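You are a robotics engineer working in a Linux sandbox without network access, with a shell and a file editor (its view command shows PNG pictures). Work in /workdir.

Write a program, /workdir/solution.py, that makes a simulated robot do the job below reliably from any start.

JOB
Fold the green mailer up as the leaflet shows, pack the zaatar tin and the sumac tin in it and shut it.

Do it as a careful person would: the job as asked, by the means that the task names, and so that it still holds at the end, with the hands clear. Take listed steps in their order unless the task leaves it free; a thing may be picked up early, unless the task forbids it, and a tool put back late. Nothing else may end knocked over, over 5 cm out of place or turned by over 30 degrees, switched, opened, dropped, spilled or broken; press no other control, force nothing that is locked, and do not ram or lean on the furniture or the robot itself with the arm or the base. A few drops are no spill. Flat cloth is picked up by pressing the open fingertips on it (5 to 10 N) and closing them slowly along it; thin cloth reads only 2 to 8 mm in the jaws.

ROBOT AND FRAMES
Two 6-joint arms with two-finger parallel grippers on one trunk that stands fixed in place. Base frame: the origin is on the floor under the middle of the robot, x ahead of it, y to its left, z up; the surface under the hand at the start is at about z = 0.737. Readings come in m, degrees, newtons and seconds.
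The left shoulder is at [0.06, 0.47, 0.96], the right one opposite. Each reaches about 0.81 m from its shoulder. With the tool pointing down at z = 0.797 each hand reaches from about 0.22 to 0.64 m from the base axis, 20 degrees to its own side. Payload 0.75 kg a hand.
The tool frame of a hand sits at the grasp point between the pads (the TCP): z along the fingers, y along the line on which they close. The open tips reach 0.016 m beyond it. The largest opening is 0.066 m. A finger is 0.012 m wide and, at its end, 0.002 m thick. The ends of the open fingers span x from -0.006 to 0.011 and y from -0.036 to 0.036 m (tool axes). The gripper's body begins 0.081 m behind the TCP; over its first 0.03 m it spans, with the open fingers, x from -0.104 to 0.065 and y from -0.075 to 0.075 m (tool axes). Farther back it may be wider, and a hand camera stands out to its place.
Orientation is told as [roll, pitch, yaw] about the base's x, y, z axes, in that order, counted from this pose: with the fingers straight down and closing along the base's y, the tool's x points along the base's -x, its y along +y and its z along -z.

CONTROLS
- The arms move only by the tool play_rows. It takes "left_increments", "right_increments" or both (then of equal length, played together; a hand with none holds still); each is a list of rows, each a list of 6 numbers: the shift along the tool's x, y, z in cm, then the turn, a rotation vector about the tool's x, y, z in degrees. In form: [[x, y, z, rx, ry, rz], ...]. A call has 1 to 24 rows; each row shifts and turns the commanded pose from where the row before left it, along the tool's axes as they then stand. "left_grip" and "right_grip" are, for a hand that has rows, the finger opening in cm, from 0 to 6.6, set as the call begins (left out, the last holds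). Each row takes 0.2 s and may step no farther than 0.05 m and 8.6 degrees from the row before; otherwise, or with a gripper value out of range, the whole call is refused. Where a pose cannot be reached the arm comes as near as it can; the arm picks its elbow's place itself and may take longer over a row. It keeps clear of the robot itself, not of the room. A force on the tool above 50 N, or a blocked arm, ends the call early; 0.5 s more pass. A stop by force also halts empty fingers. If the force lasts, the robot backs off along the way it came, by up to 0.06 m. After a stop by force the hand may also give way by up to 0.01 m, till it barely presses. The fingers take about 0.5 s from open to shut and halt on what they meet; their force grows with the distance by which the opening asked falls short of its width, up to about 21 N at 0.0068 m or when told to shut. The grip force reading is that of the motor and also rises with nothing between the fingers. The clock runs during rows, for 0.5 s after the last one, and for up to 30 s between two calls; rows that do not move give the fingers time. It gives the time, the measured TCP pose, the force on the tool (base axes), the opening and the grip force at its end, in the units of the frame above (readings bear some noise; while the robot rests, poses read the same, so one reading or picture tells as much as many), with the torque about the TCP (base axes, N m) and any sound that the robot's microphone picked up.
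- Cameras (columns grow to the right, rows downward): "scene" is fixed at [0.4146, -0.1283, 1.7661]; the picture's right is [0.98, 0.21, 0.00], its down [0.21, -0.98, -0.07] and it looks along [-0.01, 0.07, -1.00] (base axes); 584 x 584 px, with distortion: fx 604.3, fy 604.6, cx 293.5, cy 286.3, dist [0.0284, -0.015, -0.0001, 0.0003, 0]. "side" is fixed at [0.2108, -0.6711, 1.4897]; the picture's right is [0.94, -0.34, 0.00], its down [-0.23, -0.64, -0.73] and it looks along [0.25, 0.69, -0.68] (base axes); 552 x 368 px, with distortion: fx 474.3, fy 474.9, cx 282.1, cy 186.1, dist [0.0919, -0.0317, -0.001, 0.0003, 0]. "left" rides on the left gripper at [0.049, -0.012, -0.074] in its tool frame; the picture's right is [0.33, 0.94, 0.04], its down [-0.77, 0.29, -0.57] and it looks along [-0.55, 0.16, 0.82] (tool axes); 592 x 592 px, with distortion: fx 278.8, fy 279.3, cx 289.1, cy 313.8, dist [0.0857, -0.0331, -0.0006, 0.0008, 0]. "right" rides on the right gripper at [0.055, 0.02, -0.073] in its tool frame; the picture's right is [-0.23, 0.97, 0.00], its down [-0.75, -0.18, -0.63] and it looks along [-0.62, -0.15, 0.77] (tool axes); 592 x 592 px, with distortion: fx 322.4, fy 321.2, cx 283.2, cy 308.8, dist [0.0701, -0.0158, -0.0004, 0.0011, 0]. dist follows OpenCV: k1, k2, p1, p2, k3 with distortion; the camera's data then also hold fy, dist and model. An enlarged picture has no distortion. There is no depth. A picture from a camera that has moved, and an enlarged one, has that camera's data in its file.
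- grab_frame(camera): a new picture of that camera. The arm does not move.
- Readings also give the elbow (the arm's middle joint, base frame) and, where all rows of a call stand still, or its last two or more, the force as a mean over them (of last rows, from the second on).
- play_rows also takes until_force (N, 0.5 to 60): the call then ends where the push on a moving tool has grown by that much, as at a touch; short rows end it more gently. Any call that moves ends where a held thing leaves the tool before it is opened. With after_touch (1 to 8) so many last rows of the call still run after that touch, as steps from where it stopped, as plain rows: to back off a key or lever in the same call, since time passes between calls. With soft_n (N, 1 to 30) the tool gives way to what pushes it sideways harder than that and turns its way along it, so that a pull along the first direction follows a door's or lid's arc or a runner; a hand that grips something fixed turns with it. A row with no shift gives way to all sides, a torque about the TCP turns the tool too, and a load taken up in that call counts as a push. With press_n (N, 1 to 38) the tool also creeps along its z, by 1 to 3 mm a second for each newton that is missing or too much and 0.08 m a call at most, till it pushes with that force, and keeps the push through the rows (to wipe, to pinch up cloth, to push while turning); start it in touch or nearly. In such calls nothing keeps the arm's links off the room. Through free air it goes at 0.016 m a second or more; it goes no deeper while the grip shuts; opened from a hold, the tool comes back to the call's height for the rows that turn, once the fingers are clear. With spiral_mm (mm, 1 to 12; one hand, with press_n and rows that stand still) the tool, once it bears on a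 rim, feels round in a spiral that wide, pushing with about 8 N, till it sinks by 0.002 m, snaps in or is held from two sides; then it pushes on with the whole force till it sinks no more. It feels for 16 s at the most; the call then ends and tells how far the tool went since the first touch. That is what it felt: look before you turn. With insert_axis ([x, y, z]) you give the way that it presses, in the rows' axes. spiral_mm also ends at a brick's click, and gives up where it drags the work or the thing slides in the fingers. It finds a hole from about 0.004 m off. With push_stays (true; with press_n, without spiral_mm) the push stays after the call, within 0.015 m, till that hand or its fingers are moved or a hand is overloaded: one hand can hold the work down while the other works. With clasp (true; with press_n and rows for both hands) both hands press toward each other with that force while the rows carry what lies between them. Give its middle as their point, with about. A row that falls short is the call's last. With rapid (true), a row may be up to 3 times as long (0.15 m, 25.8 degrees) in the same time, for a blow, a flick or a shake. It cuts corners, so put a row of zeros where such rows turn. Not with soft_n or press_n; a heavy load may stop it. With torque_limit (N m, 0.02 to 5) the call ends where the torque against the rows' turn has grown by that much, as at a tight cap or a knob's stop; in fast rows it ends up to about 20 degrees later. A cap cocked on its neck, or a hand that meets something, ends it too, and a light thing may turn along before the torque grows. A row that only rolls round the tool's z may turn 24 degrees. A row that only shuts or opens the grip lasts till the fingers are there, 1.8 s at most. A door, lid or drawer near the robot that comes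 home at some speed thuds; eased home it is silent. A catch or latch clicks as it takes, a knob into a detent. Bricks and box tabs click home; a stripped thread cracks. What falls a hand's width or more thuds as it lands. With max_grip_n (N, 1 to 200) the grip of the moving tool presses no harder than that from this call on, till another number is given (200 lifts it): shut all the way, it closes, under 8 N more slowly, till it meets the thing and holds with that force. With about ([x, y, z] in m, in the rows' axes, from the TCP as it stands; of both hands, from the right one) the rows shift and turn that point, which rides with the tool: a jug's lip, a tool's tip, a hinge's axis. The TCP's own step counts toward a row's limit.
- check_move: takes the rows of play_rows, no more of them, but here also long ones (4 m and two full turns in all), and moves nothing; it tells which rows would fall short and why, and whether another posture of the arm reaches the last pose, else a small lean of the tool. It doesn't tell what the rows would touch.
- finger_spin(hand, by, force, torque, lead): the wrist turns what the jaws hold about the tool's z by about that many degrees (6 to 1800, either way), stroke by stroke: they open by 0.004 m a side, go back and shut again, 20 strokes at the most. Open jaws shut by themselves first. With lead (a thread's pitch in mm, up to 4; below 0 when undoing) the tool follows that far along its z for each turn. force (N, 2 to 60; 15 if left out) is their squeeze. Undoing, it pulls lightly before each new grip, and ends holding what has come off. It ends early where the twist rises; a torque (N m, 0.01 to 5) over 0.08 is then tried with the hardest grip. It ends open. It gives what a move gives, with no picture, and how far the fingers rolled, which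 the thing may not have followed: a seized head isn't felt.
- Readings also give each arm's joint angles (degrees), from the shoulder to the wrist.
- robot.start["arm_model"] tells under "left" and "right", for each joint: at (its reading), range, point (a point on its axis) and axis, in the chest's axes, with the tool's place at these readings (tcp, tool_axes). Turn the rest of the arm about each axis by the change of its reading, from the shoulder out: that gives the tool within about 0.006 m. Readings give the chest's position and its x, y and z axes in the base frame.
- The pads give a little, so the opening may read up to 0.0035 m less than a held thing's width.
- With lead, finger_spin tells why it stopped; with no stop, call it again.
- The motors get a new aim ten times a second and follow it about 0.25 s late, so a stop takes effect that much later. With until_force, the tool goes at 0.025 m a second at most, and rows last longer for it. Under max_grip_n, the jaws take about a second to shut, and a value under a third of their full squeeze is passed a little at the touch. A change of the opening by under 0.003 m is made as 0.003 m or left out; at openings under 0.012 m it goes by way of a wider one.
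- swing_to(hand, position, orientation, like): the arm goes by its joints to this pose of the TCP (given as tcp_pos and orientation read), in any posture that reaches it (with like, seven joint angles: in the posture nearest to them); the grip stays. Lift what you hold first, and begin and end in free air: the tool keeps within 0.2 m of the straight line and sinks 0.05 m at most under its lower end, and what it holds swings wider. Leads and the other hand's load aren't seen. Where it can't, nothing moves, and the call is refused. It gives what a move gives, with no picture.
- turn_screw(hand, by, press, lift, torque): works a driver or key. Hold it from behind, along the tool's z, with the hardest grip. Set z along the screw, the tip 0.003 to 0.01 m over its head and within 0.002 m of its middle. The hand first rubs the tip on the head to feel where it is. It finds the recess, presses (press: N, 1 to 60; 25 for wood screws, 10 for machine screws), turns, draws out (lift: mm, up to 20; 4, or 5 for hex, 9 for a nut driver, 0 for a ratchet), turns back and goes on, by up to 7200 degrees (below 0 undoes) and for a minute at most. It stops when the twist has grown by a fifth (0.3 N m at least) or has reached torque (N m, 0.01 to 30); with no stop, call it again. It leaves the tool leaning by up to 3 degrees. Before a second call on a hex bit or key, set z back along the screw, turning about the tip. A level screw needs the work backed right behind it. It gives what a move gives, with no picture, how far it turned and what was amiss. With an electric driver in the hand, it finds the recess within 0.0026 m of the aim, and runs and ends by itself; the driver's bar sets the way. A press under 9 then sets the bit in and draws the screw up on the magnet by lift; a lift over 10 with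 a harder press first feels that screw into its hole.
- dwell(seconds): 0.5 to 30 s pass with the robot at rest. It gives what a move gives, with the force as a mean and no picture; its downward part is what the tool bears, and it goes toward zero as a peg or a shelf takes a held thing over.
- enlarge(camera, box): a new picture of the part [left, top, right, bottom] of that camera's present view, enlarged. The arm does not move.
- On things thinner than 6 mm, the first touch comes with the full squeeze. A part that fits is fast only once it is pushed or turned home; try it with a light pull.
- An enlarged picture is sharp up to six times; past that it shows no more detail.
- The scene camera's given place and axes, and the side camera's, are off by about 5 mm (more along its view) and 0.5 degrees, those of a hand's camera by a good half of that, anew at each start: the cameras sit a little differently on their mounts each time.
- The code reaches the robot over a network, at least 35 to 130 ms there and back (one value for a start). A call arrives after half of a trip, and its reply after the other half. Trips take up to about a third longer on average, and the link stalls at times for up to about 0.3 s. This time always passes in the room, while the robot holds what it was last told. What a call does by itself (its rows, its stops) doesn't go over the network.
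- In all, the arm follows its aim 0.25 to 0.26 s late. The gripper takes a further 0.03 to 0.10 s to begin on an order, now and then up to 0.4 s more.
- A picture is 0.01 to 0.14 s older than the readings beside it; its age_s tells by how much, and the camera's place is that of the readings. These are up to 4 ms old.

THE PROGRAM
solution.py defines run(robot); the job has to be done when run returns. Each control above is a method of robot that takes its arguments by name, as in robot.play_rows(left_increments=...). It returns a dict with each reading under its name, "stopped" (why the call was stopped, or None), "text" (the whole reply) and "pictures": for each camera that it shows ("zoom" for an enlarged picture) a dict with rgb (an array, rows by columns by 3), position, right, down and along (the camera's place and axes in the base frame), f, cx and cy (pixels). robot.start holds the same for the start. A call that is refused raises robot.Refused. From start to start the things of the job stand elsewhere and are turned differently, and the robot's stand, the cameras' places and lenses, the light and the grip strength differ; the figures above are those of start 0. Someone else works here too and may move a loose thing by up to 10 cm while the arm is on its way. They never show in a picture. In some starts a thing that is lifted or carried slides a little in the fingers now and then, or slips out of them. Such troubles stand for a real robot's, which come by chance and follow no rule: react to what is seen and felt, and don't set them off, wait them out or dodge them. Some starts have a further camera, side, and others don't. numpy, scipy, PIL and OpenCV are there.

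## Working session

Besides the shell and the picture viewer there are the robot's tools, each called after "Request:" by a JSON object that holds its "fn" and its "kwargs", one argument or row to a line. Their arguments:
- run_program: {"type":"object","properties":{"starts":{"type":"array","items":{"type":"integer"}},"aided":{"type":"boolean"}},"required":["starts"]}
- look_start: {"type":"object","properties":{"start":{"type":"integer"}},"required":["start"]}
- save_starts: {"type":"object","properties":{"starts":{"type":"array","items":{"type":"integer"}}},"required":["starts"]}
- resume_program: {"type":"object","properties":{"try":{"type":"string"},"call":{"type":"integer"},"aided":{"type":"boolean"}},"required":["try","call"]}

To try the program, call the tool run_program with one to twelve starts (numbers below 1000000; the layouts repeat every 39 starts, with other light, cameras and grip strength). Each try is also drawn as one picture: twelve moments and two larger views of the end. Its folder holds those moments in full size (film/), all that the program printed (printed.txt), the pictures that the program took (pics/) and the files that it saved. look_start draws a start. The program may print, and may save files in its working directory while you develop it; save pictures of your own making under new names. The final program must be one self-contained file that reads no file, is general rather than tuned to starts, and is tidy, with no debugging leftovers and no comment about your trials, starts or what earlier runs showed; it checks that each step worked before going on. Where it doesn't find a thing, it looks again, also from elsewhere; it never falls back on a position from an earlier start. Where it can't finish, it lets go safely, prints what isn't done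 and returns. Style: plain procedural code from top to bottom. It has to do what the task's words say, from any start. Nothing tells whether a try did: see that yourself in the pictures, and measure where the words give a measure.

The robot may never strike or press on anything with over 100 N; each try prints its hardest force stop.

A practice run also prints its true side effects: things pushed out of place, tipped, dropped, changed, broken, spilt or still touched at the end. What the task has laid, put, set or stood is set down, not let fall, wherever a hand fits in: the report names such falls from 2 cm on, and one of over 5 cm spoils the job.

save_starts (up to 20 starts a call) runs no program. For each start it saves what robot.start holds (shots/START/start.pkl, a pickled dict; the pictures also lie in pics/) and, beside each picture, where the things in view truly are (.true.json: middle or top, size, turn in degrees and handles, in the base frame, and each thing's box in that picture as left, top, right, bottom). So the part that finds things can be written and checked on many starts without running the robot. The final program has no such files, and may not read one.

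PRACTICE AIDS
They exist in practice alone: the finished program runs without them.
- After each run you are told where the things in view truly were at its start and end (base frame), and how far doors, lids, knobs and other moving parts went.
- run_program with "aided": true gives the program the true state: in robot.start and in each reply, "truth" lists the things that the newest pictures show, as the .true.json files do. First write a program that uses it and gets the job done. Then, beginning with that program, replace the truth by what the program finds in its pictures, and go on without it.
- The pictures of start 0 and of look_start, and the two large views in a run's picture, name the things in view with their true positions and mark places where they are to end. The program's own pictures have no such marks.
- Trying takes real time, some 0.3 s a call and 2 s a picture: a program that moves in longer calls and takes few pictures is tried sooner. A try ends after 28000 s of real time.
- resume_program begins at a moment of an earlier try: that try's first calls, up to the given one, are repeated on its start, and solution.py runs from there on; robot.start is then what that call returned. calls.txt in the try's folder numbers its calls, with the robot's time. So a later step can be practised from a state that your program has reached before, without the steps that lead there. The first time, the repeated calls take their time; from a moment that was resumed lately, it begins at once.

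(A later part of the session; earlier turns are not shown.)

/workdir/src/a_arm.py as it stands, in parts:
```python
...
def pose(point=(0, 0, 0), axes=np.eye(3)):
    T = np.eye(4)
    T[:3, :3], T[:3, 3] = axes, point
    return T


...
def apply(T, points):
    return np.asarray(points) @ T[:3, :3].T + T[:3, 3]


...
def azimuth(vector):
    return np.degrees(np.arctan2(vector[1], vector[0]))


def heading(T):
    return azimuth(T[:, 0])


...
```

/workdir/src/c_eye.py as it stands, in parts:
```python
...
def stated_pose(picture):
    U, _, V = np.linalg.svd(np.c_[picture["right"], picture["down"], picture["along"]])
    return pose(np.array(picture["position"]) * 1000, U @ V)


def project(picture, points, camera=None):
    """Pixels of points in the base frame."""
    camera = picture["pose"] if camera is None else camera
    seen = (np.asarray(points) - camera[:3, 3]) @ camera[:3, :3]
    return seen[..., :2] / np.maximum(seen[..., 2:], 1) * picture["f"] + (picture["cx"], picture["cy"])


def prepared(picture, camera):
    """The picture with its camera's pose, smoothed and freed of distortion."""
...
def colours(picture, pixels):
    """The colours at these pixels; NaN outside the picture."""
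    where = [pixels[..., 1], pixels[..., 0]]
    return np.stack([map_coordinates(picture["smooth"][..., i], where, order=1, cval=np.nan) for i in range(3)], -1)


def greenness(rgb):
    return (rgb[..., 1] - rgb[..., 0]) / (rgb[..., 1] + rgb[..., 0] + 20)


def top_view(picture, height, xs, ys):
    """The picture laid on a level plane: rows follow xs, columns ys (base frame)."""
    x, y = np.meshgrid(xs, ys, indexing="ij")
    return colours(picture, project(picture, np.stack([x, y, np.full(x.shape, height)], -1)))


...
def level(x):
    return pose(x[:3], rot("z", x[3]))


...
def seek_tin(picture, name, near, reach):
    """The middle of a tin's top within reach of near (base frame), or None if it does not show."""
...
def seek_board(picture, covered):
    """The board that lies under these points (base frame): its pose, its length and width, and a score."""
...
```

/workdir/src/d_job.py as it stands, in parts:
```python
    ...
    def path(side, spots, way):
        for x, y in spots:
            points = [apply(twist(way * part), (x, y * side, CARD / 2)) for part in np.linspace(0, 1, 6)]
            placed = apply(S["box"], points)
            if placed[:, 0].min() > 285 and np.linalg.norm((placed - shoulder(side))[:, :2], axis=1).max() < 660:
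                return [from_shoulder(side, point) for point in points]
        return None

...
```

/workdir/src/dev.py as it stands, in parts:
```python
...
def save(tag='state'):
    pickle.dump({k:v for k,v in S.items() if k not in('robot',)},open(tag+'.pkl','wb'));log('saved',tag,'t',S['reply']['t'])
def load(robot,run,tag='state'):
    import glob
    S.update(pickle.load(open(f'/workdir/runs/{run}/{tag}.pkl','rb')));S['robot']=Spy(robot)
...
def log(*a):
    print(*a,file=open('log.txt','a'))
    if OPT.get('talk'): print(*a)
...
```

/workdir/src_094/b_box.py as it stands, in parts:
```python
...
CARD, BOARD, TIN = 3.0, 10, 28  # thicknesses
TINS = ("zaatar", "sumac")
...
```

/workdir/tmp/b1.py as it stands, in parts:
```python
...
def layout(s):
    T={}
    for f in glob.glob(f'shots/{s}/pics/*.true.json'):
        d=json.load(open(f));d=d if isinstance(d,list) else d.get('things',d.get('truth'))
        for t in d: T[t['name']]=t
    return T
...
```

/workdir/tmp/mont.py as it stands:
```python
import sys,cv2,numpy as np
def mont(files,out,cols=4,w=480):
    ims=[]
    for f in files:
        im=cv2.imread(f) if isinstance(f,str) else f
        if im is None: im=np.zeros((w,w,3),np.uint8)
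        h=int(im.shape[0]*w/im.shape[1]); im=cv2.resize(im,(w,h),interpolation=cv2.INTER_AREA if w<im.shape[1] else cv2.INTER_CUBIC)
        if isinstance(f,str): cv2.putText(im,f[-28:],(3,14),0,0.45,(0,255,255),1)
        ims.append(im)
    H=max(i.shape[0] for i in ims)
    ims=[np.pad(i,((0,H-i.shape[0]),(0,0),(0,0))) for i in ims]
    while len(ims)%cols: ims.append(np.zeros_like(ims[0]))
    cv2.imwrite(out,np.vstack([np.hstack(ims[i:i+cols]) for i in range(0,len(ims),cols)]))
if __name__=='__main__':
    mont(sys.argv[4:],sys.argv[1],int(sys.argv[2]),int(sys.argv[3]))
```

```bash
cd /workdir && cp -r src src_101 && cat src/d_job.py; cat src/dev.py; cat b.sh; cat src/x.py; cat tmp/x.py
```

```text
# ---------------------------------------------------------------- getting ready

def park(*sides):
    move({side: np.linalg.inv(S["box"]) @ mirrored(tool((330, 380, 960), 0, 0, -30), side) for side in sides}, 45)
    for side in sides:
        pin(side)


def from_shoulder(side, point, least=8, spin=None, height=110):
    """A pose with the tips at point (mailer's frame) that leans no more than it must to be reached from that height."""
    for toward in azimuth(apply(np.linalg.inv(S["box"]), shoulder(side)) - point) + side * np.arange(0, 81, 20):
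        for lean in sorted(range(-28, 45, 4), key=lambda lean: abs(lean - least)):
            T = tool(point, lean, toward, toward + 180 if spin is None else spin)
            if all(in_reach(side, S["box"] @ shifted(near, out * cos(toward), out * sin(toward), z))
                   for near, z in ((T, -25), (T, 100), (back_off(T, height), 0)) for out in (-15, 15)):
                return T
    raise Failed(f"the {HAND[side]} arm does not reach")


def look_down(point, height, spin=None):
    """A picture of the left hand's camera with the tips that high over a point (base frame)."""
    point = apply(np.linalg.inv(S["box"]), point)
    move({1: back_off(from_shoulder(1, point + (0, 0, 30), 0, spin, height - 30), height - 30)}, 45, {1: 66}, rest=2)
    return hand_picture(1)


def in_mailer(point):
    return bool(S["locked"]) and (abs(apply(np.linalg.inv(S["box"]), point)[:2]) < (59, 90)).all()


def tin_top(x, y):
    """The top of a tin that stands at this place: on the board, in the mailer or on the table."""
    point = np.array([x, y, S["table"] + TIN])
    if "board" not in S or (abs(apply(np.linalg.inv(S["board"]), point)[:2]) < S["board size"] / 2).all():
        return point + (0, 0, BOARD)
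    return point + (0, 0, CARD * in_mailer(point))


def find_tin(name):
    """Looks for a tin where it was last seen, then in the whole room, then from other places; ends close over it."""
    for place in (S["tins"].get(name), "scene", (380, 170), (330, 320), (500, 250), (280, 60)):
        if isinstance(place, str):
            park(1)
            found = seek_tin(room_picture(place), name, tin_top(380, 150), 300)
        elif place is not None:
            found = seek_tin(look_down(tin_top(*place[:2]), 160), name, tin_top(*place[:2]), 180)
        if place is not None and found is not None:
            if not in_mailer(found):
                found = seek_tin(look_down(found, 70), name, tin_top(*found[:2]), 130)
            if found is not None:
                S["tins"][name] = found
                return found
    raise Failed(f"the {name} tin is not to be seen")


def find_board(places):
    """Notes the board's pose and size. Each of the places where it may lie is a pair of points along it."""
    for height, turn in ((170, 0), (210, 30), (210, -30)):
        for ends in places:
            picture = look_down(np.mean(ends, 0), height, (azimuth(ends[1] - ends[0]) + 50) % 180 - 140 + turn)
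            tins = [seek_tin(picture, name, top, 40) for name, top in S["tins"].items()]
            if any(top is None for top in tins):
                continue
            board, size, score = seek_board(picture, [(*end[:2], S["table"] + BOARD) for end in tins or ends])
            log('board',board[:2,3],round(heading(board)),size,round(score,2))  # DEV
            if score > 0.5:
                S.setdefault("first sight", (picture["stance"], np.linalg.inv(picture["pose"]) @ board))
                # The close looks at the tins tell better where things lie than a look from this high.
                error = np.mean(tins, 0) - np.mean(ends, 0) if tins else np.zeros(3)
                S["board"], S["board size"] = pose(-error) @ board, size
                return
    raise Failed("the board is not to be seen")


def board_home():
    """Where the board lay at first."""
    stance, seen = S["first sight"]
    return camera_pose(stance) @ seen


def right_edge(board):
    return board[1, 3] - abs(board[1, :2]) @ S["board size"] / 2


def press_and_slide(paths, newtons, gap=0):
    """The fingertips come down at the beginning of these paths and draw along what lies there."""
    move({side: shifted(path[0], z=110) for side, path in paths.items()}, 45, dict.fromkeys(paths, gap), rest=0)
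    move({side: shifted(path[0], z=25) for side, path in paths.items()}, rest=0)
    found = touch_down({side: shifted(path[0], z=4) for side, path in paths.items()}, min(22, 2 * newtons + 4))
    slide({side: [pose((found[side] - path[0])[:3, 3]) @ T for T in path] for side, path in paths.items()}, newtons)
    show('slid', paths)  # DEV
    lift_off(paths, 110)


def feel_table(x, y):
    """Feels for the table at this place and notes its height. Tells whether it is there."""
    T = from_shoulder(1, np.array([x, y, S["table"]]))
    move({1: [shifted(T, z=110), shifted(T, z=28)]}, 35, {1: 0})
    heights = []
    for z in range(24, -28, -2):
        move({1: shifted(T, z=z)}, rest=0)
        heights.append(here(1)[2, 3])
        there = len(heights) > 2 and heights[-3] - heights[-1] < 1.3
        if there:
            S["table"] = heights[-1]
            break
    log('table',np.round(heights[-4:],1),there)  # DEV
    lift_off([1], 110)
    return there


def board_weight():
    """The middle of the weight of the board and the tins on it."""
    return np.mean([S["board"][:3, 3]] * 2 + list(S["tins"].values()), 0)


def drag_board(way):
    """Slides the board by a free spot near its middle, but off its left end, which may jut over the table's edge."""
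    spots = np.mgrid[-120:121:3, -60:61:3, :1].reshape(3, -1).T
    margin, spots = (S["board size"] / 2 - abs(spots[:, :2])).min(1), apply(S["board"], spots)
    room = np.min([margin] + [np.linalg.norm((spots - top)[:, :2], axis=1) - 36 for top in S["tins"].values()], 0)
    x, y = (spots - board_weight()).T[:2]
    near_trunk = np.maximum(280 - spots[:, 0] - min(way[0], 0), 0)
    spot = spots[np.argmax(np.minimum(room, 16) - np.hypot(x, y / 2) / 8 - np.maximum(y, 0) / 3 - near_trunk / 5)]
    spin = azimuth(spot + way / 2 - shoulder(1))
    press_and_slide({1: [from_shoulder(1, spot + way * part, 8, spin) for part in np.linspace(0, 1, 6)]}, 20 if S["tins"] else 13)
    return way


def push_board(way, turn=0):
    """Pushes the board with two fingers against the edge that suits this way, or drags it where they can't get there.

    Gives the way that it has gone.
    """
    quarters = round((azimuth(way) - heading(S["board"])) / 90)
    frame = S["board"] @ level((0, 0, -BOARD, 90 * quarters))
    far = np.linalg.norm(way) if S["tins"] else way @ frame[:3, 0]
    turn = np.clip(turn, -far / 8, far / 8)
    behind = -S["board size"][quarters % 2] / 2 - 8, apply(np.linalg.inv(frame), board_weight())[1], 0
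    frames = [frame @ pose((-18, 0, 0))]
    frames += [frame @ level((*rot("z", turn * part / 2)[:, 0] * far * part, turn * part)) for part in np.linspace(0, 1, 6)]
    for lean, spin in product(sorted(range(-22, 23, 4), key=lambda lean: abs(lean - (15 if S["tins"] else -7))), (0, 180)):
        path = [T @ tool(behind, lean, 180, spin) for T in frames]
        rolls = [inverse(1, T)[5] for T in path]
        if path[0][0, 3] < FAR - 70 and np.ptp(rolls) < 180 and all(in_reach(1, shifted(T, z=z)) for T in path for z in (-15, 110)):
            break
    else:
        return drag_board(way)
    log('push',way,quarters,lean,spin)  # DEV
    if S["tins"]:  # the arm is not trued yet and feels its way along the table
        press_and_slide({1: path}, 7, 56)
    else:
        work(1, [shifted(path[0], z=110), shifted(path[0], z=25)], 40, 66, rest=0)
        work(1, [shifted(T, z=3) for T in path], 10, force=frame[:3, 0])
        lift_off([1], 110)
    return (frames[-1] - frame)[:3, 3]


def clear_board(limit):
    """Slides the board, with the tins on it, to the left till it lies beyond y = limit or as far as the table goes.

    Gives the y up to which the table is then free.
    """
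    S["box"] = pose()
    for slides in range(5):
        tins = np.array([find_tin(name) for name in TINS])
        find_board([tins])
        middle = board_weight()
        way = np.array([np.clip(middle[0], 330, 430) - middle[0], limit + 10 - right_edge(S["board"]), 0])
        while not slides and way[1] > 100 and not feel_table(*(middle + way + (0, 50, 0))[:2]):
            limit, way[1] = limit - 25, way[1] - 25
        if way[1] < 12 and way[0] < 40:
            return limit
        gone = push_board(way * (0, 1, 0)) if slides and way[1] >= 12 else drag_board(np.maximum(way, (-np.inf, 0, 0)))
        S["tins"] = {name: top + gone for name, top in S["tins"].items()}
    raise Failed("the board does not slide aside")


def find_blank():
    park(*HAND)
    for name in ("scene", "side", "scene"):
        if name in S["robot"].start["pictures"]:
            box, score = seek_blank(room_picture(name), S["table"] + CARD / 2)
            log('blank',box[:2,3],round(heading(box)),round(score,2))  # DEV
            if score > 0.5:
                return box
    raise Failed("the mailer is not to be seen")


def drag_blank(goal):
    """The hands press on flat parts of the blank and slide it to goal (base frame), or one of them toward it."""
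    way = difference(S["box"], goal)

    def path(side, spots, way):
        for x, y in spots:
            points = [apply(twist(way * part), (x, y * side, CARD / 2)) for part in np.linspace(0, 1, 6)]
            placed = apply(S["box"], points)
            if placed[:, 0].min() > 285 and np.linalg.norm((placed - shoulder(side))[:, :2], axis=1).max() < 660:
                return [from_shoulder(side, point) for point in points]
        return None

    paths = {side: path(side, ((0, 150), (30, 180), (85, 110), (175, 80)), way) for side in HAND}
    if not all(paths.values()):
        side, way = (1 if S["box"][1, 3] > 0 else -1), way * (0.7, 0.7, 0, 0, 0, 0)
        paths = {side: path(side, ((85, 0), (170, 0)), way)}
    if not all(paths.values()):
        raise Failed("the blank is out of reach")
    press_and_slide(paths, 12)
    S["box"] = S["box"] @ twist(way)


def close_to(goal, shift, turn):
    way = difference(S["box"], goal)
    return np.linalg.norm(way[:2]) < shift and abs(way[5]) < turn


def make_room():
    """Brings the blank to where both hands reach all of it."""
    free = clear_board(min(-35, find_blank()[1, 3] + 245) + 238)
    goal = level((308, free - 238, S["table"] + CARD / 2, 0))
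    for _ in range(5):
        S["box"] = find_blank()
        if close_to(goal, 14, 6):
            return
        drag_blank(goal)
    raise Failed("the blank does not slide to its place")


def calibrate():
    """Each hand looks at the flat blank in many postures; from that the arms and cameras are trued."""
    views = []
    for side in HAND:
        for lean, toward, spin in ((15, 120, -58), (35, 90, -100), (25, 90, -155), (5, 120, -188), (20, 180, -130),
                                   (20, -90, -90), (20, -90, 0), (5, 120, 72), (35, 90, 90), (40, 90, 0)):
            T = tool((35, 115 if toward < 0 else 50, 0), lean, toward, spin) @ pose((20, 0, -170))
            move({side: mirrored(T, side)}, 45, grip={side: 66}, rest=2)
            picture = hand_picture(side)
            camera, information, count = fit_camera(picture, S["box"], (45, 30, 20, 12, 6, 3, 3))
            S.setdefault('dbg',[]).append((picture,S['moving'][side].copy(),count,side,camera))  # DEV
            if count > 50:
                views.append(dict(side=side, stance=picture["stance"], seen=np.linalg.inv(S["box"]) @ camera, information=information))
                views[-1]['moving']=S['moving'][side].copy()  # DEV
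        park(side)
    check(all(sum(view["side"] == side for view in views) > 6 for side in HAND), "the blank is not seen well")
    misfit = solve_calibration(views)
    log('cal',round(misfit,2),len(views),min(d[2] for d in S['dbg']),S['offsets'],S['mount']);S['views']=views;S.pop('dbg')  # DEV
    check(misfit < 2, "the views of the blank do not agree")
    S["table"] = S["box"][2, 3] - CARD / 2


import os;os.environ.update(OMP_NUM_THREADS="1");cv2.setNumThreads(1)
import pickle
np.set_printoptions(suppress=True,precision=1,linewidth=200)
TN={'front':'front wall','back':'back wall','lid':'lid','tuck':'tuck flap'}
for g,n in HAND.items():
    TN.update({('outer',g):n+' outer wall',('top',g):n+' wall top',('inner',g):n+' inner wall',('front ear',g):n+' front ear',('back ear',g):n+' back ear',('wing',g):n+' lid wing'})
def short(k): return k if isinstance(k,str) else k[0].replace('front ','f').replace('back ','b')+'.LR'[k[1]]
def truth(r=None): return {t['name'].replace('green mailer','').strip():t for t in (r or S['reply']).get('truth',[])}
def true_box(r=None):
    T=truth(r);m=T[''];return level((*(np.array(m['centre'])*1000),m['yaw']+90))
def show(tag,hs=(),r=None):
    T=TR;m=truth(r).get('');A=S.setdefault('true',{});ch=[]
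    for k,v in TN.items():
        if v in T and abs(T[v]['now']-A.get(k,0))>0.9: ch.append(f"{short(k)}={T[v]['now']:.0f}");A[k]=T[v]['now']
    b=''
    if m:
        d=difference(S['box'],true_box(r))[[0,1,2,5]].round().astype(int).tolist()+[m['tilt']]
        if d!=S.get('lastd'): b='box'+str(d).replace(' ','')
        S['lastd']=d
    f=lambda a:str(np.round(a).astype(int).tolist()).replace(' ','')
    log(tag,*['.LR'[g]+'e'+f((here(g)-aimed(g))[:3,3])+'F'+f(S['reply'][HAND[g]+'_wrist_force']) for g in hs],b,*ch,*[l for l in S['reply']['text'].split('\n') if l and not l.startswith(('left','right','chest','t:'))])
TR={};CNT=[0]
class Spy:
    def __init__(s,rb): s.rb=rb;s.start=rb and rb.start;s.Refused=rb and rb.Refused
    def __getattr__(s,n):
        def f(**k):
            r=getattr(s.rb,n)(**k);TR.update({k:dict(v,n=CNT[0]) for k,v in truth(r).items()} if 'truth' in r else {});CNT[0]+=n=='check_move'
            if any(w in r['text'].lower() for w in('click','sound','thud','crack')): log('SOUND',{k:v for k,v in r.items() if 'sound' in k or 'hear' in k})
            return r
        return f
def save(tag='state'):
    pickle.dump({k:v for k,v in S.items() if k not in('robot',)},open(tag+'.pkl','wb'));log('saved',tag,'t',S['reply']['t'])
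def load(robot,run,tag='state'):
    import glob
    S.update(pickle.load(open(f'/workdir/runs/{run}/{tag}.pkl','rb')));S['robot']=Spy(robot)
def snap(name='side',r=170):
    if name not in S['cameras']: room_picture(name)
    return room_picture(name,apply(S['box'],[(x,y,z) for x in(-r*.7,r*.7) for y in(-r,r) for z in(0,r)]))
def tangles():
    T=TR;A=dict(S['angles'])
    for k,v in TN.items():
        if v in T: A[k]=T[v]['now']
    return A
def keep(p,tag):
    n=S['nk']=S.get('nk',0)+1
    pickle.dump(dict(pics=[{k:v for k,v in q.items() if k not in('smooth','card','trust')} for q in p],box=S['box'],angles=dict(S['angles']),tag=tag,true={k:TR[v]['now'] for k,v in TN.items() if v in TR and TR[v]['n']>CNT[0]-len(p)},hands={g:here(g) for g in HAND},gaps={g:opening(g) for g in HAND}),open(f'look{n:02d}.pkl','wb'))
def tlook(sides,tag=''):
    """aided stand-in for look()"""
    P=[hand_picture(g) for g in sides]+[snap('scene',215)];T=TR
    if S.get('zs'): zshow('',sides[0])
    for k,v in TN.items():
        if v in T: S['angles'][k]=T[v]['now']
    if '' in T:
        tb=level((*(np.array(T['']['centre'])*1000),T['']['yaw']+90))
        if 'toff' not in S: S['toff']=S['box']@np.linalg.inv(tb)
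        d=difference(S['box'],S['toff']@tb);S['box']=S['box']@level((d[0],d[1],0,d[5]))
    print('LOOK',tag,*[f'{short(k)}={v:.0f}' for k,v in S['angles'].items() if abs(v)>1.5 and abs(v-S.get('la',{}).get(k,0))>.9],'' in T and (d[[0,1,5]].round().astype(int).tolist(),T['']['tilt']));S['la']=dict(S['angles'])
    keep(P,tag)
def zshow(tag,g,cam='side'):
    hs=[g] if g else HAND
    if not S.get('zs'): return show(tag,hs)
    if not S.get('side',1): cam='scene'
    if cam not in S['cameras']: room_picture(cam)
    room_picture(cam,apply(S['box'],[(x,y*g,z) for x in(-70,70) for y in(70,210) for z in(0,130)] if S['zs']==1 else [(x,y,z) for x in(-80,80) for y in(-110,110) for z in(0,190)]))
    if S['zs']==3: S['robot'].grab_frame(camera=HAND[-g or 1])
    show(tag,hs)
def guard(f):
    import traceback
    try: f()
    except Exception as e: print('EXC',repr(e)[:200],*[f'{t.name}:{t.lineno}' for t in traceback.extract_tb(e.__traceback__)[1:]])
def looked(before,exp,e):
    o=[]
    for k,v in S['angles'].items():
        t=TR.get(TN[k]);t=t['now'] if t and t['n']>=CNT[0]-1 else None
        bad=t is not None and abs(t-v)>3
        if k in exp or abs(v-before[1].get(k,0))>4 or bad: o.append(f'{short(k)}={v:.0f}'+(f'/{t:.0f}' if bad else '?'*(t is None)))
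    d=difference(before[0],S['box'])[[0,1,5]].round().astype(int).tolist();m=TR.get('')
    if m and m['n']>=CNT[0]-1:
        tb=level((*(np.array(m['centre'])*1000),m['yaw']+90));S.setdefault('toff',S['box']@np.linalg.inv(tb));er=difference(S['box'],S['toff']@tb)[[0,1,5]]
        if abs(er).max()>2.5 or m['tilt']: o.append(f"ERR{er}t{m['tilt']}")
    log('L%d'%S['nk'],*o,*([d] if max(map(abs,d))>2 else []),round(e))
def log(*a):
    print(*a,file=open('log.txt','a'))
    if OPT.get('talk'): print(*a)
def failed(step,e):
    import traceback
    a=('FAIL t',S['reply']['t'],str(e)[:110],*[f'{t.name}:{t.lineno}' for t in traceback.extract_tb(e.__traceback__)[1:] if t.name not in('work','move','play','check')])
    print(*a);print(*a,file=open('log.txt','a'));S['angles'] and snap('side' if S.get('side',1) else 'scene')
    S['fails']=S.get('fails',0)+1
    if OPT.get('stop') and S['fails']>=OPT['stop']: raise SystemExit
OPT={}
def stage(robot,n):
    """OPT: run (state to load), first, last, set"""
    if n==0: S['robot']=Spy(robot);S['side']='side' in robot.start.get('pictures',{})
    if n<OPT.get('first',0) or n>OPT.get('last',99): return False
    if n==OPT.get('first',0):
        if 'run' in OPT: load(robot,OPT['run'],OPT.get('tag',f's{n}'))
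        S.update(zs=0,verbose=0,fails=0,fine=None);S.update(OPT.get('set',{}))
    else: save(f's{n}')
    return True
_play=play
def play(commands,grip,**o):
    """S['fine']=(function name, rows): play in pieces and show each"""
    import inspect
    n=S.get('fine')
    if not n or n[0] not in [f.function for f in inspect.stack()]: return _play(commands,grip,**o)
    k=max(map(len,commands.values()))
    if k<n[2]: return _play(commands,grip,**o),show(('p',k,here(n[3])[:3,3].round().astype(int).tolist()),[n[3]])
    for i in range(0,k,n[1]):
        _play({g:c[i:i+n[1]] for g,c in commands.items()},grip,**o)
        zshow((i,here(n[3])[:3,3].round().astype(int).tolist(),(S['command'][n[3]]-read_pose(n[3]))[:3,3].round().astype(int).tolist()),n[3])
cat src/a_arm.py src/b_box.py src/c_eye.py src/d_job.py src/e_fold.py src/f_shut.py src/g_main.py src/dev.py > solution.py; echo "OPT.update($1)" >> solution.py; [ -n "$2" ] && cat $2 >> solution.py; python -m py_compile solution.py
def job():
    S['zs']=2;shut_lid();look(1,{'lid':90,'tuck':90});save('s')
def run(robot):
    load(robot,'070','k');guard(job)
def only_board():
    global drag_board
    real=drag_board
    def drag_board(way):
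        global drag_board
        drag_board=real
        return real(way*[1,0.1,0])
    print('limit',clear_board(min(-35, find_blank()[1, 3] + 245) + 238))
    print(*[re.sub(r' +|box\[.*?\]',' ',l.strip()) for l in open('log.txt')],sep='|')
STEPS[0]=('x',only_board)
```

```bash
cd /workdir && ls runs/101_start19 runs/101_start19/pics | head -60; cat runs/101_start19/log.txt | head -40; cat tmp/b1.py
```

```text
runs/101_start19:
calls.txt
film
film.png
log.txt
pics
printed.txt
solution.py

runs/101_start19/pics:
000_left.json
000_left.png
000_right.json
000_right.png
000_scene.json
000_scene.png
000_side.json
000_side.png
005_scene.json
005_scene.png
008_scene.json
008_scene.png
011_left.json
011_left.png
015_scene.json
015_scene.png
018_left.json
018_left.png
022_left.json
022_left.png
092_left.json
092_left.png
095_left.json
095_left.png
098_left.json
098_left.png
102_left.json
102_left.png
105_left.json
105_left.png
143_left.json
143_left.png
146_left.json
146_left.png
149_left.json
149_left.png
153_left.json
153_left.png
156_left.json
156_left.png
188_left.json
188_left.png
192_left.json
192_left.png
195_left.json
195_left.png
198_left.json
198_left.png
201_left.json
201_left.png
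blank [ 382.2 -250.7] 2 0.87
board [381.1  42.8] -2 [228. 123.] 0.82
table [745.  742.5 742.5 742.3] True
slid Le[4,9,0]F[-9,8,23] box[377,-246,743,2,0]
board [382.7  74.1] -2 [224. 117.] 0.8
push [  0.  200.3   0. ] 1 2 0
slid Le[0,2,0]F[-7,3,8] 
board [493.1 226.9] -63 [219. 115.] 0.98
slid Le[-3,12,-1]F[-14,2,26] 
board [489.  340.2] -64 [215. 108.] 0.98
import json,glob
exec(open('solution.py').read())
def layout(s):
    T={}
    for f in glob.glob(f'shots/{s}/pics/*.true.json'):
        d=json.load(open(f));d=d if isinstance(d,list) else d.get('things',d.get('truth'))
        for t in d: T[t['name']]=t
    return T
if __name__=='__main__':
  fr=panels({})
  for s in range(39):
    T=layout(s);b=[t for n,t in T.items() if 'board' in n];m=T['green mailer']
    if not b: print(s,'none');continue
    b=b[0];sz=np.array(b['size'][:2])*1000;h=b['yaw']+90*(sz[1]>sz[0]);h=(h+90)%180-90;sz=np.sort(sz)[::-1]
    B=level((*np.array(b['centre'])*1000,h));M=level((*np.array(m['centre'])*1000,m['yaw']+90))
    pts=apply(np.linalg.inv(M)@B,[(x,-sz[1]/2,0) for x in(-34,34)])
    gap=min(-cv2.pointPolygonTest(apply(fr[n],[(x,y,0) for x,y in PANELS[n][3]])[:,:2].astype('f4'),tuple(map(float,p[:2])),True) for n in PANELS for p in pts)
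    tins=[apply(np.linalg.inv(B),np.array(T[n+' tin']['centre'])*1000)[:2].round().astype(int).tolist() for n in TINS if n+' tin' in T]
    print(s,*B[:2,3].round().astype(int),'h',round(h),'my',round(M[1,3]),'gap',round(gap),str(tins).replace(' ',''),end=' | ' if s%2==0 else '\n')
```

```bash
cd /workdir && python tmp/mont.py tmp/m.png 2 592 runs/101_start19/pics/022_left.png runs/101_start19/pics/015_scene.png
```

```text
(no output)
```

View /workdir/tmp/m.png

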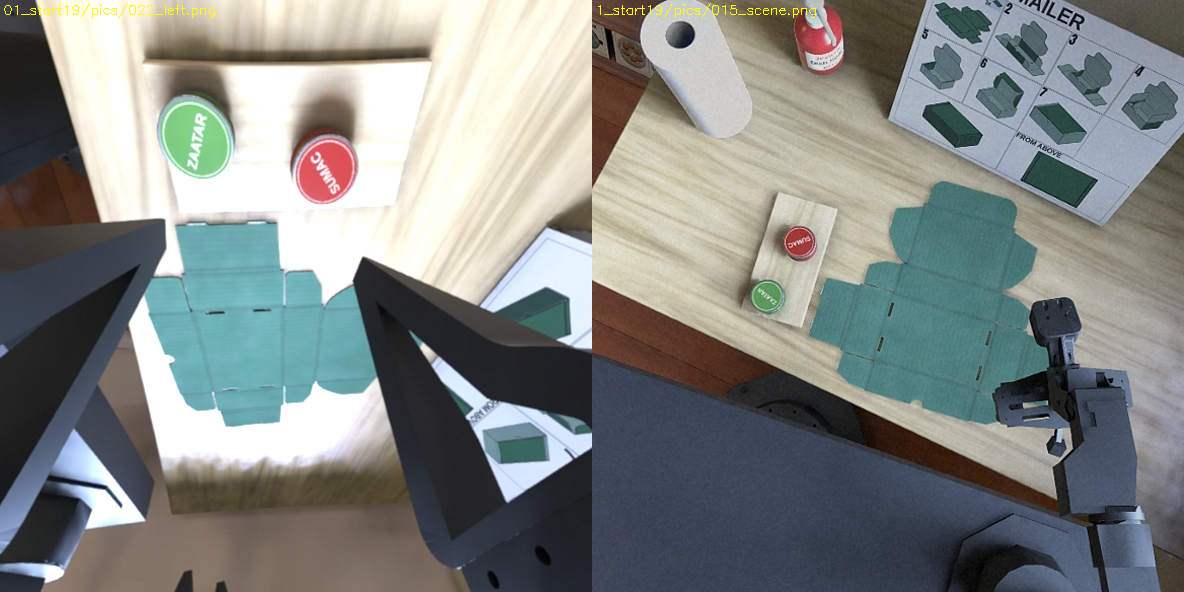

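```bash
cd /workdir && ls tmp | tr '\n' ' '; echo; cat runs/101_start19/pics/022_left.json | head -c 700; echo; head -30 runs/101_start19/calls.txt; ls runs | awk -F_ '{print $1}' | uniq -c | awk '$1>1{printf "%s:%s ",$2,$1}'; nproc
```

```text
b1.py b2.py b3.py c.py cal0.pkl cal19.pkl dryall.py e.py j.py k.py k1.py k2.py lk.py m.png m2.png mont.py p.py por.py r.png r1.py r2.py r3.py r4.py s1.py sh.py t1.py t10.py t11.py t12.py t13.py t14.py t2.py t3.py t4.py t5.py t6.py t7.py t8.py t9.py top.py v1.py v2.py v3.py v4.py v5.py v6.py v7.py x.py x1.py x39.py x47.py x54.py x60.py x62.py 
{"position": [0.4008, 0.0994, 1.0388], "right": [0.9944, 0.0297, 0.102], "down": [-0.0409, -0.7792, 0.6255], "along": [0.0981, -0.6262, -0.7735], "f": 291.0, "cx": 284.4, "cy": 305.1, "fy": 292.1, "dist": [0.0849, -0.0093, -0.0016, -0.0001, 0], "model": "radial", "age_s": 0.027}
1 0.1 s check_move
2 3.0 s play_rows
3 3.8 s swing_to
4 4.5 s swing_to
5 4.6 s grab_frame
6 5.0 s check_move
7 5.9 s play_rows
8 6.0 s grab_frame
9 6.2 s check_move
10 8.8 s play_rows
11 8.9 s grab_frame
12 9.0 s check_move
13 11.6 s play_rows
14 11.7 s grab_frame
15 11.8 s check_move
16 14.8 s play_rows
17 14.9 s grab_frame
18 15.1 s check_move
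19 17.8 s play_rows
20 17.9 s grab_frame
21 19.2 s check_move
22 23.2 s play_rows
23 23.3 s check_move
24 24.0 s play_rows
25 24.1 s check_move
26 24.9 s play_rows
27 24.9 s check_move
28 25.7 s play_rows
29 25.8 s check_move
30 26.5 s play_rows
005:2 007:2 058:3 059:2 060:2 074:4 076:10 078:10 080:10 085:10 090:12 094:12 098:2 100:8 101:2 2
```

```bash
cd /workdir && cat src/g_main.py
```

```text
# ---------------------------------------------------------------- the job, step by step

def lift_panel(side, name, rest, push, *how):
    """Prises a panel up, harder each time, till its edge stays off the table; rest holds the angles to be expected then."""
    for more in (0, 0.5, 1.5, 0.5, 2.5):
        if slope(side, name) < 0.55 * rest[name]:
            prise_up(side, name, push + more, *how)
            look(side, rest)
    check(slope(side, name) >= 0.55 * rest[name], "the card does not come off the table")


def slide_blank(x, tolerance):
    """Brings the blank that far ahead; far to the right it is turned a little, which suits the right wrist."""
    goal = level((x, *S["box"][1:3, 3], -2 - S["box"][1, 3] / 17))
    for _ in range(3):
        if not close_to(goal, tolerance, 5):
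            drag_blank(goal)
            look(1), look(-1)
    check(close_to(goal, tolerance, 5), "the blank does not slide to its place")


def lift_back_wall():
    slide_blank(305, 20)
    hold_down(1, tool((-30, 65, 4), 28, 90, -90), 30)
    look(-1)
    lift_panel(-1, "back", {"back": 8.5}, 6, 2, (158, 98), {"back": 44}, 22, 30, 1, 22, (80, 90))
    work(-1, push_over(-1, "back", (158, 98), 22, 40, 1, 10, (75, 92), 88, 13, 2), 20)
    look(-1, {"back": 36})
    check(slope(-1, "back") > 25, "the back wall fell back")
    lift_off([1], 110)


def crease_back_wall():
    slide_blank(394, 12)
    hold_down(1, tool((-5, 180, 4), 28, 90, -90), 30, 60)
    work(-1, push_over(-1, "back", (158, 98), 25, 40, 1, 10, (80, 92), 142 + min(S["angles"]["lid"], 12), 20, 2), 20)
    check(look(-1, {"back": 68})["back"] > 55, "the back wall fell back")
    lift_off([1], 110)


def raise_front_wall():
    """Ends with the right hand holding the wall upright."""
    if S["angles"]["front"] > 36:
        return hold_front(-1)
    ear, over = ("front ear", 1), tool((-30, 150, 120), 27, 90, 90)
    work(1, over, 40)
    hold_down(1, tool((-9, 35, 4), 27, 90, 90), 32, 44)
    if look(-1)["front"] < 13:
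        lift_panel(-1, ear, {ear: 20}, 6, 2, (55, 21), {ear: 45}, 0, 50, 1, 0, (84, 102))
        lift_by_ear(-1, 8, 1)
        check(look(-1, {"front": 21, ear: 32})["front"] >= 13, "the front wall fell back")
    push_over(-1, "front", (55, -47), -16, 44, 1, 0, (82, 90), 86, 12, 5)
    upright = pinching("front", 90, (25, -52), -20, 1, {})
    pinch(-1, upright)
    work(-1, upright, force=(0, 0, -20))
    S["angles"]["front"] = 90
    lift_off([1], 110)
    work(1, over, 40)


def keep_front(side):
    """Sees to it that this hand holds the front wall, and has the other one look."""
    if opening(side) >= 7:
        hold_front(side, 25 + 5 * bool(S["locked"]))
    look(-side)


def fold_ears(side):
    if S["angles"]["back"] < 57 and S["angles"]["back ear", side] < 24:
        keep_front(1)
        work(-1, push_over(-1, "back", (158, 98), 25, 40, 1, 10, (80, 92), 96, 20, 1), 20)
        check(look(-1, {"back": 65})["back"] > 45, "the back wall fell back")
    keep_front(-side)
    for wall, goal, rest, posture in (("back", 75, 35, (46, 108, -85)), ("back", 172, 88, (26, 150, -152)),
                                      ("front", 168, 90, (21, 90, -160))):
        ear = (wall + " ear", 1)
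        for _ in range(2):
            if as_left(side)[ear] < rest - 11:
                sweep_ear(side, wall, goal, posture)
                look(side, {ear: rest, "back": S["angles"]["back"]})
        check(as_left(side)[ear] >= rest - 15, f"the {wall} ear does not stay folded")


def lift_side_wall(side):
    outer, top, inner = SIDE_WALL
    keep_front(-side)
    if as_left(side)[outer] < 30:
        lift_panel(side, inner, {top: 4, inner: 17}, 8, 3, (53.1, 16), {top: 24, inner: 34}, 0, 60, -1, 0, (84, 96))
        raise_side(side)
        check(look(side, {outer: 46, top: 7, inner: 36}, VIEWS[::-1])[outer] >= 30, "the side wall fell back")


def lock_side_wall(side):
    outer, top, inner = SIDE_WALL
    if S["locked"]:
        keep_front(-side)
    else:
        hold_front(side, 33, 12)
        look(-side)
        hold_ears(-side)
        let_go(side)
        angles = look(side, {"front": 90, "back": 87})
        check(angles["front"] > 68 and angles["back"] > 74, "the walls are not held upright")
    if as_left(side)[top] < 30:
        iron_top(side)
        look(side, {outer: 50, top: 46, inner: 45}, VIEWS[::-1])
    elif not S["locked"]:
        draw_upright(-side)
    S["clicks"] = 0
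    together = roll_in(side)
    rest = (90, 90, 90) if S["clicks"] else (50, 46, 64)
    check(look(side, dict(zip(SIDE_WALL, rest)), VIEWS[::-1])[outer] > 76 and together, "the tabs did not catch")
    S["locked"] += as_left(side, dict.fromkeys(WALLS))
    S["angles"].update(dict.fromkeys(S["locked"], 90))
    if opening(-side) >= 7:
        lift_off([-side], 100)
        look(-side, {("front ear", 1): 90, ("back ear", 1): 87})


def centre_box():
    keep_front(-1)
    carry(-1, level((375, 0, S["box"][2, 3], 0)))
    let_go(-1)
    look(-1)
    park(-1)


def pack(name):
    look(1)
    if not in_mailer(find_tin(name)):
        pack_tin(name)


def fold_lid():
    look(-1)
    lid = look(1)["lid"]
    if lid < 30:
        fold_wings()
    else:
        work(1, [shifted(on_lid(lid), 20, 80, 60), shifted(on_lid(lid), 10, 0, 30)], 35, 0, rest=0)
        work(1, [on_lid(lid), on_lid(52)], 8, force=(0, 0, -2))
    angles = look(-1, {"lid": 52, ("wing", 1): 88, ("wing", -1): 88}, LID_VIEWS)
    check(min(angles["wing", side] for side in HAND) > 45, "a wing has stayed outside")
    if angles["tuck"] < 28:
        bend_tuck()
    press_lid()
    for side in (-1, 1):
        angles = look(side, {"lid": 54, "tuck": 50}, LID_VIEWS)
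    check(angles["lid"] > 36 and angles["tuck"] > 28, "the lid does not stay half shut")


def close_lid():
    if S["angles"]["lid"] <= 36:
        fold_lid()
    if S["angles"]["lid"] > 65 and S["angles"]["tuck"] < 70:
        raise_lid()
        look(1, {"lid": 54}, LID_VIEWS)
    if S["angles"]["lid"] <= 80:
        shut_lid()
    flaps = ("tuck", ("wing", 1), ("wing", -1))
    angles = look(1, dict.fromkeys(("lid", *flaps), 89), LID_VIEWS)
    check(angles["lid"] > 80 and min(map(angles.get, flaps)) > 50, "the lid sprang open")
    S["locked"] = list(PANELS)


def push_box_aside():
    """The open left fingers push the shut mailer to the right till the board's place is free."""
    goal = right_edge(board_home()) - 135
    if S["box"][1, 3] > goal + 15:
        path = [tool((0, y, 24), 26, 90, 90) for y in np.linspace(120, 101 + goal - S["box"][1, 3], 6)]
        park(-1)
        work(1, [shifted(path[0], y=10, z=100), shifted(path[0], z=20)], 35, 66, rest=0)
        work(1, path, 8)
        work(1, [shifted(path[-1], y=15), shifted(path[-1], y=50, z=100)], 20, rest=0)
        S["box"] = S["box"] @ pose((0, goal - S["box"][1, 3], 0))
    park(1)
    look(-1)
    check(S["box"][1, 3] < goal + 30, "the mailer does not slide aside")
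    park(-1)


def put_board_back():
    S.update(box=pose(), angles={}, tins={})
    gone = np.zeros(3)
    for slides in range(6):
        ends = apply(S["board"], [(-30, 0, 0), (30, 0, 0)])
        find_board([ends + gone * part for part in np.linspace(1, 0, 1 + int(np.linalg.norm(gone) / 40))])
        way = (board_home() - S["board"])[:3, 3] * (1, 1, 0)
        turn = (heading(board_home()) - heading(S["board"]) + 90) % 180 - 90
        log('home',way,round(turn))  # DEV
        if np.linalg.norm(way) < 25:
            if abs(turn) < 22:
                return park(1)
            gone = drag_board(np.array([0, 100, 0]))  # it can be steered only over some way
        elif slides % 2 or abs(turn) > 15 or abs((azimuth(way) - heading(S["board"]) + 45) % 90 - 45) < 18:
            gone = push_board(way, turn)
        else:
            gone = drag_board(way)
    raise Failed("the board does not slide back")


def withdraw():
    """Both hands let go and rise clear of the work."""
    for side in sorted(HAND, key=lambda side: -S["force"][side][2]):
        start = here(side)
        if start[2, 3] < 145 or opening(side) < 60:
            move({side: start}, grip={side: min(66, opening(side) + 12)}, rest=2)
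            move({side: [shifted(back_off(start, 25), z=12), shifted(back_off(start, 45), y=20 * side, z=80)]}, 12, rest=0)


def attempt(step, *arguments):
    """Does a step. Where it fails, the hands let go and look again, and it is begun anew."""
    for again in (True, True, False):
        try:
            return step(*arguments)
        except Failed as trouble:
            failed(step, trouble)  # DEV
            if not again:
                raise
        withdraw()
        if S["angles"]:
            names, views = (LID, LID_VIEWS) if step in (fold_lid, close_lid) else (WALLS, VIEWS[::-1])
            for side in HAND:
                locked = as_left(side, dict.fromkeys(S["locked"]))
                look(side, {name: as_left(side)[name] for name in names if name not in locked}, views)


STEPS = [("making room for the blank", make_room),
         ("truing the arms", calibrate),
         ("lifting the back wall", lift_back_wall),
         ("creasing the back wall", crease_back_wall),
         ("raising the front wall", raise_front_wall),
         ("folding the left ears", fold_ears, 1),
         ("folding the right ears", fold_ears, -1),
         ("raising the right side wall", lift_side_wall, -1),
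         ("locking the right side wall", lock_side_wall, -1),
         ("raising the left side wall", lift_side_wall, 1),
         ("locking the left side wall", lock_side_wall, 1),
         ("bringing the box to the middle", centre_box),
         ("packing the zaatar tin", pack, "zaatar"),
         ("packing the sumac tin", pack, "sumac"),
         ("folding the wings and the tuck flap", fold_lid),
         ("shutting the lid", close_lid),
         ("pushing the mailer off the board's place", push_box_aside),
         ("putting the board back", put_board_back)]


def run(robot):
    begin(robot)
    for done, (_, step, *arguments) in enumerate(STEPS):
        if not stage(robot, done): continue  # DEV
        try:
            attempt(step, *arguments)
        except (Failed, robot.Refused) as trouble:
            print(f"Stopped: {trouble}. Not done:", ", ".join(title for title, *_ in STEPS[done:][:2]))  # DEV [:2]
            try:
                withdraw()
            except (Failed, robot.Refused):
                print("The hands could not be taken clear.")
            return
```

```bash
cd /workdir && sh b.sh "stop=3" && cat > tmp/bd.py <<'EOF'
import json,glob,sys,re,pickle,os
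from PIL import Image
exec(open('tmp/b1.py').read().split("if __name__")[0])
def loadpic(f):
    p=json.load(open(f[:-4]+'.json'));p['rgb']=np.array(Image.open(f).convert('RGB'));return prepared(p,stated_pose(p))
if __name__=='__main__':
  D=[]
  for d in sorted(glob.glob('runs/*_start*')):
    n,s=map(int,re.findall(r'\d+',d)[:2])
    if n not in(76,78,80,85,90,94,100,101) or not os.path.exists(d+'/calls.txt'): continue
    T=layout(s%39);z=T['green mailer']['centre'][2]*1000-1.5
    for f in sorted(glob.glob(d+'/pics/*_left.png'),key=lambda f:int(os.path.basename(f).split('_')[0])):
        c=int(os.path.basename(f).split('_')[0])
        if c==0 or c>230: continue
        j=json.load(open(f[:-4]+'.json'))
        if j['position'][2]*1000<z+250 or j['position'][1]<0.0 or j['along'][1]>-0.3: continue
        p=loadpic(f);near=p['pose'][:3,3]+p['pose'][:3,2]*100;near[2]=z+TIN+BOARD
        tins=[seek_tin(p,nm,near,130) for nm in TINS]
        if any(t is None for t in tins): continue
        D.append((f,s,z,tins))
    print(d,len(D),end=' ',flush=True)
  pickle.dump(D,open('tmp/bd.pkl','wb'))
EOF
time python tmp/bd.py | tail -c 300
```

```text
t3 136 runs/094_start32 138 runs/094_start34 141 runs/094_start35 143 runs/094_start37 146 runs/100_start19 148 runs/100_start20 150 runs/100_start22 152 runs/100_start23 155 runs/100_start24 155 runs/100_start3 158 runs/100_start33 158 runs/100_start38 161 runs/101_start19 164 runs/101_start38 168 
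real	0m42.184s
user	0m40.342s
sys	0m0.329s
```

```bash
cd /workdir && cat > tmp/be.py <<'EOF'
exec(open('tmp/bd.py').read().split("if __name__=='__main__':\n  D=")[0])
def seek_new(picture, covered):
    span = np.arange(-165, 166)
    grid = np.stack(np.meshgrid(span, span[50:-50], 0, indexing="ij"), -1)[:, :, 0]
    best = (None, None, -1)
    for turn in np.arange(-90, 90, 1.5):
        frame = level((*np.mean(covered, 0), turn))
        margins = apply(np.linalg.inv(frame), covered).max(0) + 12
        rgb = colours(picture, project(picture, apply(frame, grid)))
        rgb = np.where((abs(greenness(rgb) + 0.1) < 0.16)[..., None], np.log(rgb + 20), np.nan)
        sides = []
        for axis, sizes, width, beside in ((0, (185, 232), 30, 85), (1, (95, 124), 70, 150)):
            change = np.moveaxis(np.clip(np.nan_to_num(np.gradient(rgb, axis=axis)), -0.03, 0.03), axis, 0)
            at, across = (np.arange(n) - n // 2 for n in change.shape[:2])
            edge, left, right = (np.linalg.norm(change[:, band].mean(1), axis=1) / 0.052 for band in (abs(across) < width, across > beside, across < -beside))
            edge = np.maximum(edge - K*np.maximum(left, right)*(axis==0), 0)
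            size = at - at[:, None]
            allowed = (size > sizes[0]) & (size < sizes[1]) & (at > margins[axis]) & (at[:, None] < -margins[axis])
            _, sharp, _, (j, i) = cv2.minMaxLoc(np.outer(edge, edge) * allowed)
            sides.append(((at[i] + at[j]) / 2, size[i, j], sharp))
        middle, size, sharp = np.transpose(sides)
        if sharp.prod() ** 0.25 > best[2]:
            best = (frame @ pose((*middle, 0)), size, sharp.prod() ** 0.25)
    return best
K=float(sys.argv[2]) if len(sys.argv)>2 else 0.7
D=pickle.load(open('tmp/bd.pkl','rb'));R=[]
fn=dict(old=seek_board,new=seek_new)[sys.argv[1]]
for f,s,z,tins in D:
    T=layout(s%39);b=[t for n,t in T.items() if 'board' in n]
    if not b or any(n+' tin' not in T for n in TINS): continue
    b=b[0];sz=np.array(b['size'][:2])*1000;h=b['yaw']+90*(sz[1]>sz[0]);sz=np.sort(sz)[::-1]
    tt=np.array([T[n+' tin']['centre'] for n in TINS])*1000
    F0=level((*tt.mean(0),azimuth(tt[1]-tt[0])));F1=level((*np.mean(tins,0),azimuth(tins[1]-tins[0])))
    B,size,score=fn(loadpic(f),[(*t[:2],z+BOARD) for t in tins])
    e=apply(np.linalg.inv(F1),B[:3,3])[:2]-apply(np.linalg.inv(F0),np.array(b['centre'])*1000)[:2]
    eh=((heading(B)-heading(F1))-(h-heading(F0))+90)%180-90
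    R.append((*e,eh,*(size-sz),score))
    if abs(e).max()>9 or abs(eh)>5 or score<0.6: print(f[5:].replace('pics/','').replace('_left.png',''),e,round(eh),size-sz,round(score,2))
R=np.array(R);print(len(R),np.median(R,0),np.percentile(abs(R),90,0),np.percentile(R[:,-1],[0,5,50])*100)
EOF
(time python tmp/be.py old > tmp/o1.txt) 2>&1 | grep real & python tmp/be.py new > tmp/o2.txt; wait; cat tmp/o1.txt; echo; cat tmp/o2.txt
```

```text
real	3m12.401s
076_start19/105 [-42.5  -9.6] -1 [-8. -2.] 0.87
076_start2/043 [42.1 -0.7] 0 [-13.  -3.] 0.56
076_start24/036 [1.6 7. ] 1 [ -1. -19.] 0.6
076_start24/058 [1.6 7.6] 1 [ -1. -20.] 0.57
078_start0/091 [-31.3 -10. ] -1 [26.  2.] 0.69
078_start17/042 [ 7.8 -2.7] -5 [-17.  -2.] 0.8
078_start17/078 [ 9.1 -7.3] -9 [-17.  -2.] 0.82
078_start17/091 [ 6. -6.] -11 [-13.  -2.] 0.86
078_start17/113 [  8.7 -16.5] -20 [-20.  -1.] 0.81
078_start17/126 [  4.7 -14.6] -22 [-14.  -2.] 0.84
078_start17/156 [  8.6 -15.9] -21 [-18.   9.] 0.74
078_start17/169 [  4.  -18.2] -21 [-16.  -1.] 0.8
078_start17/190 [  9.9 -16.6] -21 [-21.   9.] 0.77
078_start17/203 [  3.5 -18.4] -21 [-13.  -2.] 0.8
078_start17/224 [ 13.7 -17.7] -20 [-24.   9.] 0.73
078_start2/044 [42.1 -0.7] 0 [-13.  -3.] 0.61
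080_start17/045 [-29.    3.4] -3 [-20.  -4.] 0.82
080_start2/043 [53.2  1. ] 1 [ 8. -4.] 0.54
085_start19/022 [-55.3 -11.3] -4 [10. 13.] 0.82
085_start19/102 [-45.3 -10.7] -1 [-14.  -3.] 0.95
085_start2/044 [52.3  0.7] 1 [ 6. -4.] 0.5
085_start31/022 [-3.4  6.5] -1 [ -4. -18.] 0.58
085_start31/096 [-0.5  3. ] 0 [ -3. -13.] 0.58
090_start14/022 [11.2  3.7] 0 [18.  0.] 1.0
090_start20/042 [ 9.4 -5.9] 6 [-18.  -3.] 0.73
090_start20/056 [ 2.8 -3.4] 6 [-2. -1.] 0.98
094_start20/113 [ 4.2 -9.9] 10 [-2. -1.] 1.0
094_start20/159 [  3.5 -11.5] 15 [12.  1.] 0.93
094_start20/212 [ -1.5 -14.6] 20 [35.  1.] 0.88
094_start29/114 [-11.8  19.5] -20 [-4. -1.] 1.0
094_start37/092 [21.2 -5.7] 0 [-34.  -1.] 0.83
100_start19/022 [-55.3 -11.3] -4 [10. 13.] 0.82
100_start19/108 [-14.2 -13.9] -11 [ 2. -2.] 0.95
100_start22/108 [ 6.4 -9.5] -8 [ 3. -1.] 0.91
101_start19/022 [-55.7 -11.9] -4 [ 9. 14.] 0.83
101_start19/105 [-55.5 -13.3] 0 [ 7. -3.] 0.8
158 [ 0.3 -0.5  0.1 -3.  -2.   0.9] [11.4 10.2  6.2 13.3  6.   1. ] [49.8 67.8 90.5]

076_start19/105 [-42.6  -3.5] -2 [-8.  9.] 0.81
076_start2/043 [41.5  0.7] 2 [-13.  -4.] 0.45
076_start24/036 [1.6 7. ] 1 [ -1. -19.] 0.58
076_start24/058 [1.6 7.6] 1 [ -1. -20.] 0.55
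078_start0/091 [-31.6 -11.3] 1 [27.  4.] 0.64
078_start17/042 [ 7.8 -2.7] -5 [-17.  -2.] 0.79
078_start17/078 [ 9.6 -7.4] -9 [-16.  -2.] 0.81
078_start17/091 [ 6.2 -6.6] -9 [-13.  -2.] 0.85
078_start17/113 [  9.1 -16.7] -20 [-19.  -1.] 0.8
078_start17/126 [  5.2 -14.3] -19 [-13.  -3.] 0.79
078_start17/156 [  9.1 -15. ] -21 [-18.   7.] 0.72
078_start17/169 [  6.1 -18.5] -20 [-17.  -3.] 0.75
078_start17/190 [ 10.4 -15.7] -21 [-21.   7.] 0.71
078_start17/203 [  7.1 -15.5] -20 [-16.   5.] 0.74
078_start17/224 [ 14. -18.] -18 [-24.   7.] 0.68
078_start2/044 [42.1 -0.7] 0 [-13.  -3.] 0.52
080_start17/045 [-26.3   2.5] -2 [-15.  -2.] 0.7
080_start2/043 [51.7  0.9] 1 [ 5. -4.] 0.47
085_start19/102 [-43.2  -3.1] -2 [-9. 10.] 0.82
085_start2/044 [51.8  0.7] 1 [ 5. -4.] 0.48
085_start31/022 [-4.6  1.3] 0 [  0. -11.] 0.54
085_start31/096 [-3.5 12.5] -4 [  7. -18.] 0.52
090_start20/042 [12.8 -6.7] 6 [-17.  -3.] 0.67
090_start20/056 [ 2.3 -3.3] 6 [-3. -1.] 0.87
094_start20/113 [ 4.2 -9.9] 10 [-4. -1.] 0.89
094_start20/159 [  2.5 -11.8] 14 [13.  1.] 0.79
094_start20/212 [  7.5 -14.5] 20 [17.  1.] 0.74
094_start29/114 [-13.3  19.8] -20 [-3. -1.] 0.94
094_start37/092 [13.  -3.4] -1 [-33.  -1.] 0.77
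100_start19/108 [-13.2 -13.9] -11 [ 2. -2.] 0.88
100_start22/108 [ 9.8 -9.9] -8 [10. -1.] 0.88
101_start19/105 [-53.5 -12.8] 0 [13. -3.] 0.77
158 [ 0.5 -0.5 -0.1 -2.5 -2.   0.9] [ 9.7  8.3  6.2 13.   5.   1. ] [45.2 62.7 86.9]
```

```bash
cd /workdir && cat > tmp/bv.py <<'EOF'
import sys
names=sys.argv[1:];sys.argv=sys.argv[:1]
exec(open('tmp/be.py').read().split("D=pickle")[0])
D=pickle.load(open('tmp/bd.pkl','rb'));out=[]
for nm in names:
    r,c=nm.split('/');f,s,z,tins=[d for d in D if d[0]==f'runs/{r}/pics/{c}_left.png'][0]
    p=loadpic(f);B,size,score=seek_board(p,[(*t[:2],z+BOARD) for t in tins]);m=np.mean(tins,0)
    xs,ys=m[0]+np.arange(-190,190),m[1]+np.arange(-125,125)
    im=np.nan_to_num(top_view(p,z+BOARD,xs,ys)).astype(np.uint8).copy()
    for q in apply(B,[(a*size[0]/2,b*size[1]/2,0) for a in(-1,1) for b in(-1,1)]): cv2.circle(im,(int(q[1]-ys[0]),int(q[0]-xs[0])),3,(0,0,255),-1)
    out.append(im)
Image.fromarray(np.hstack(out)).save('tmp/m.png')
EOF
python tmp/bv.py 076_start19/105 076_start2/043 078_start0/091 080_start17/045 094_start37/092 101_start19/105
```

```text
(no output)
```

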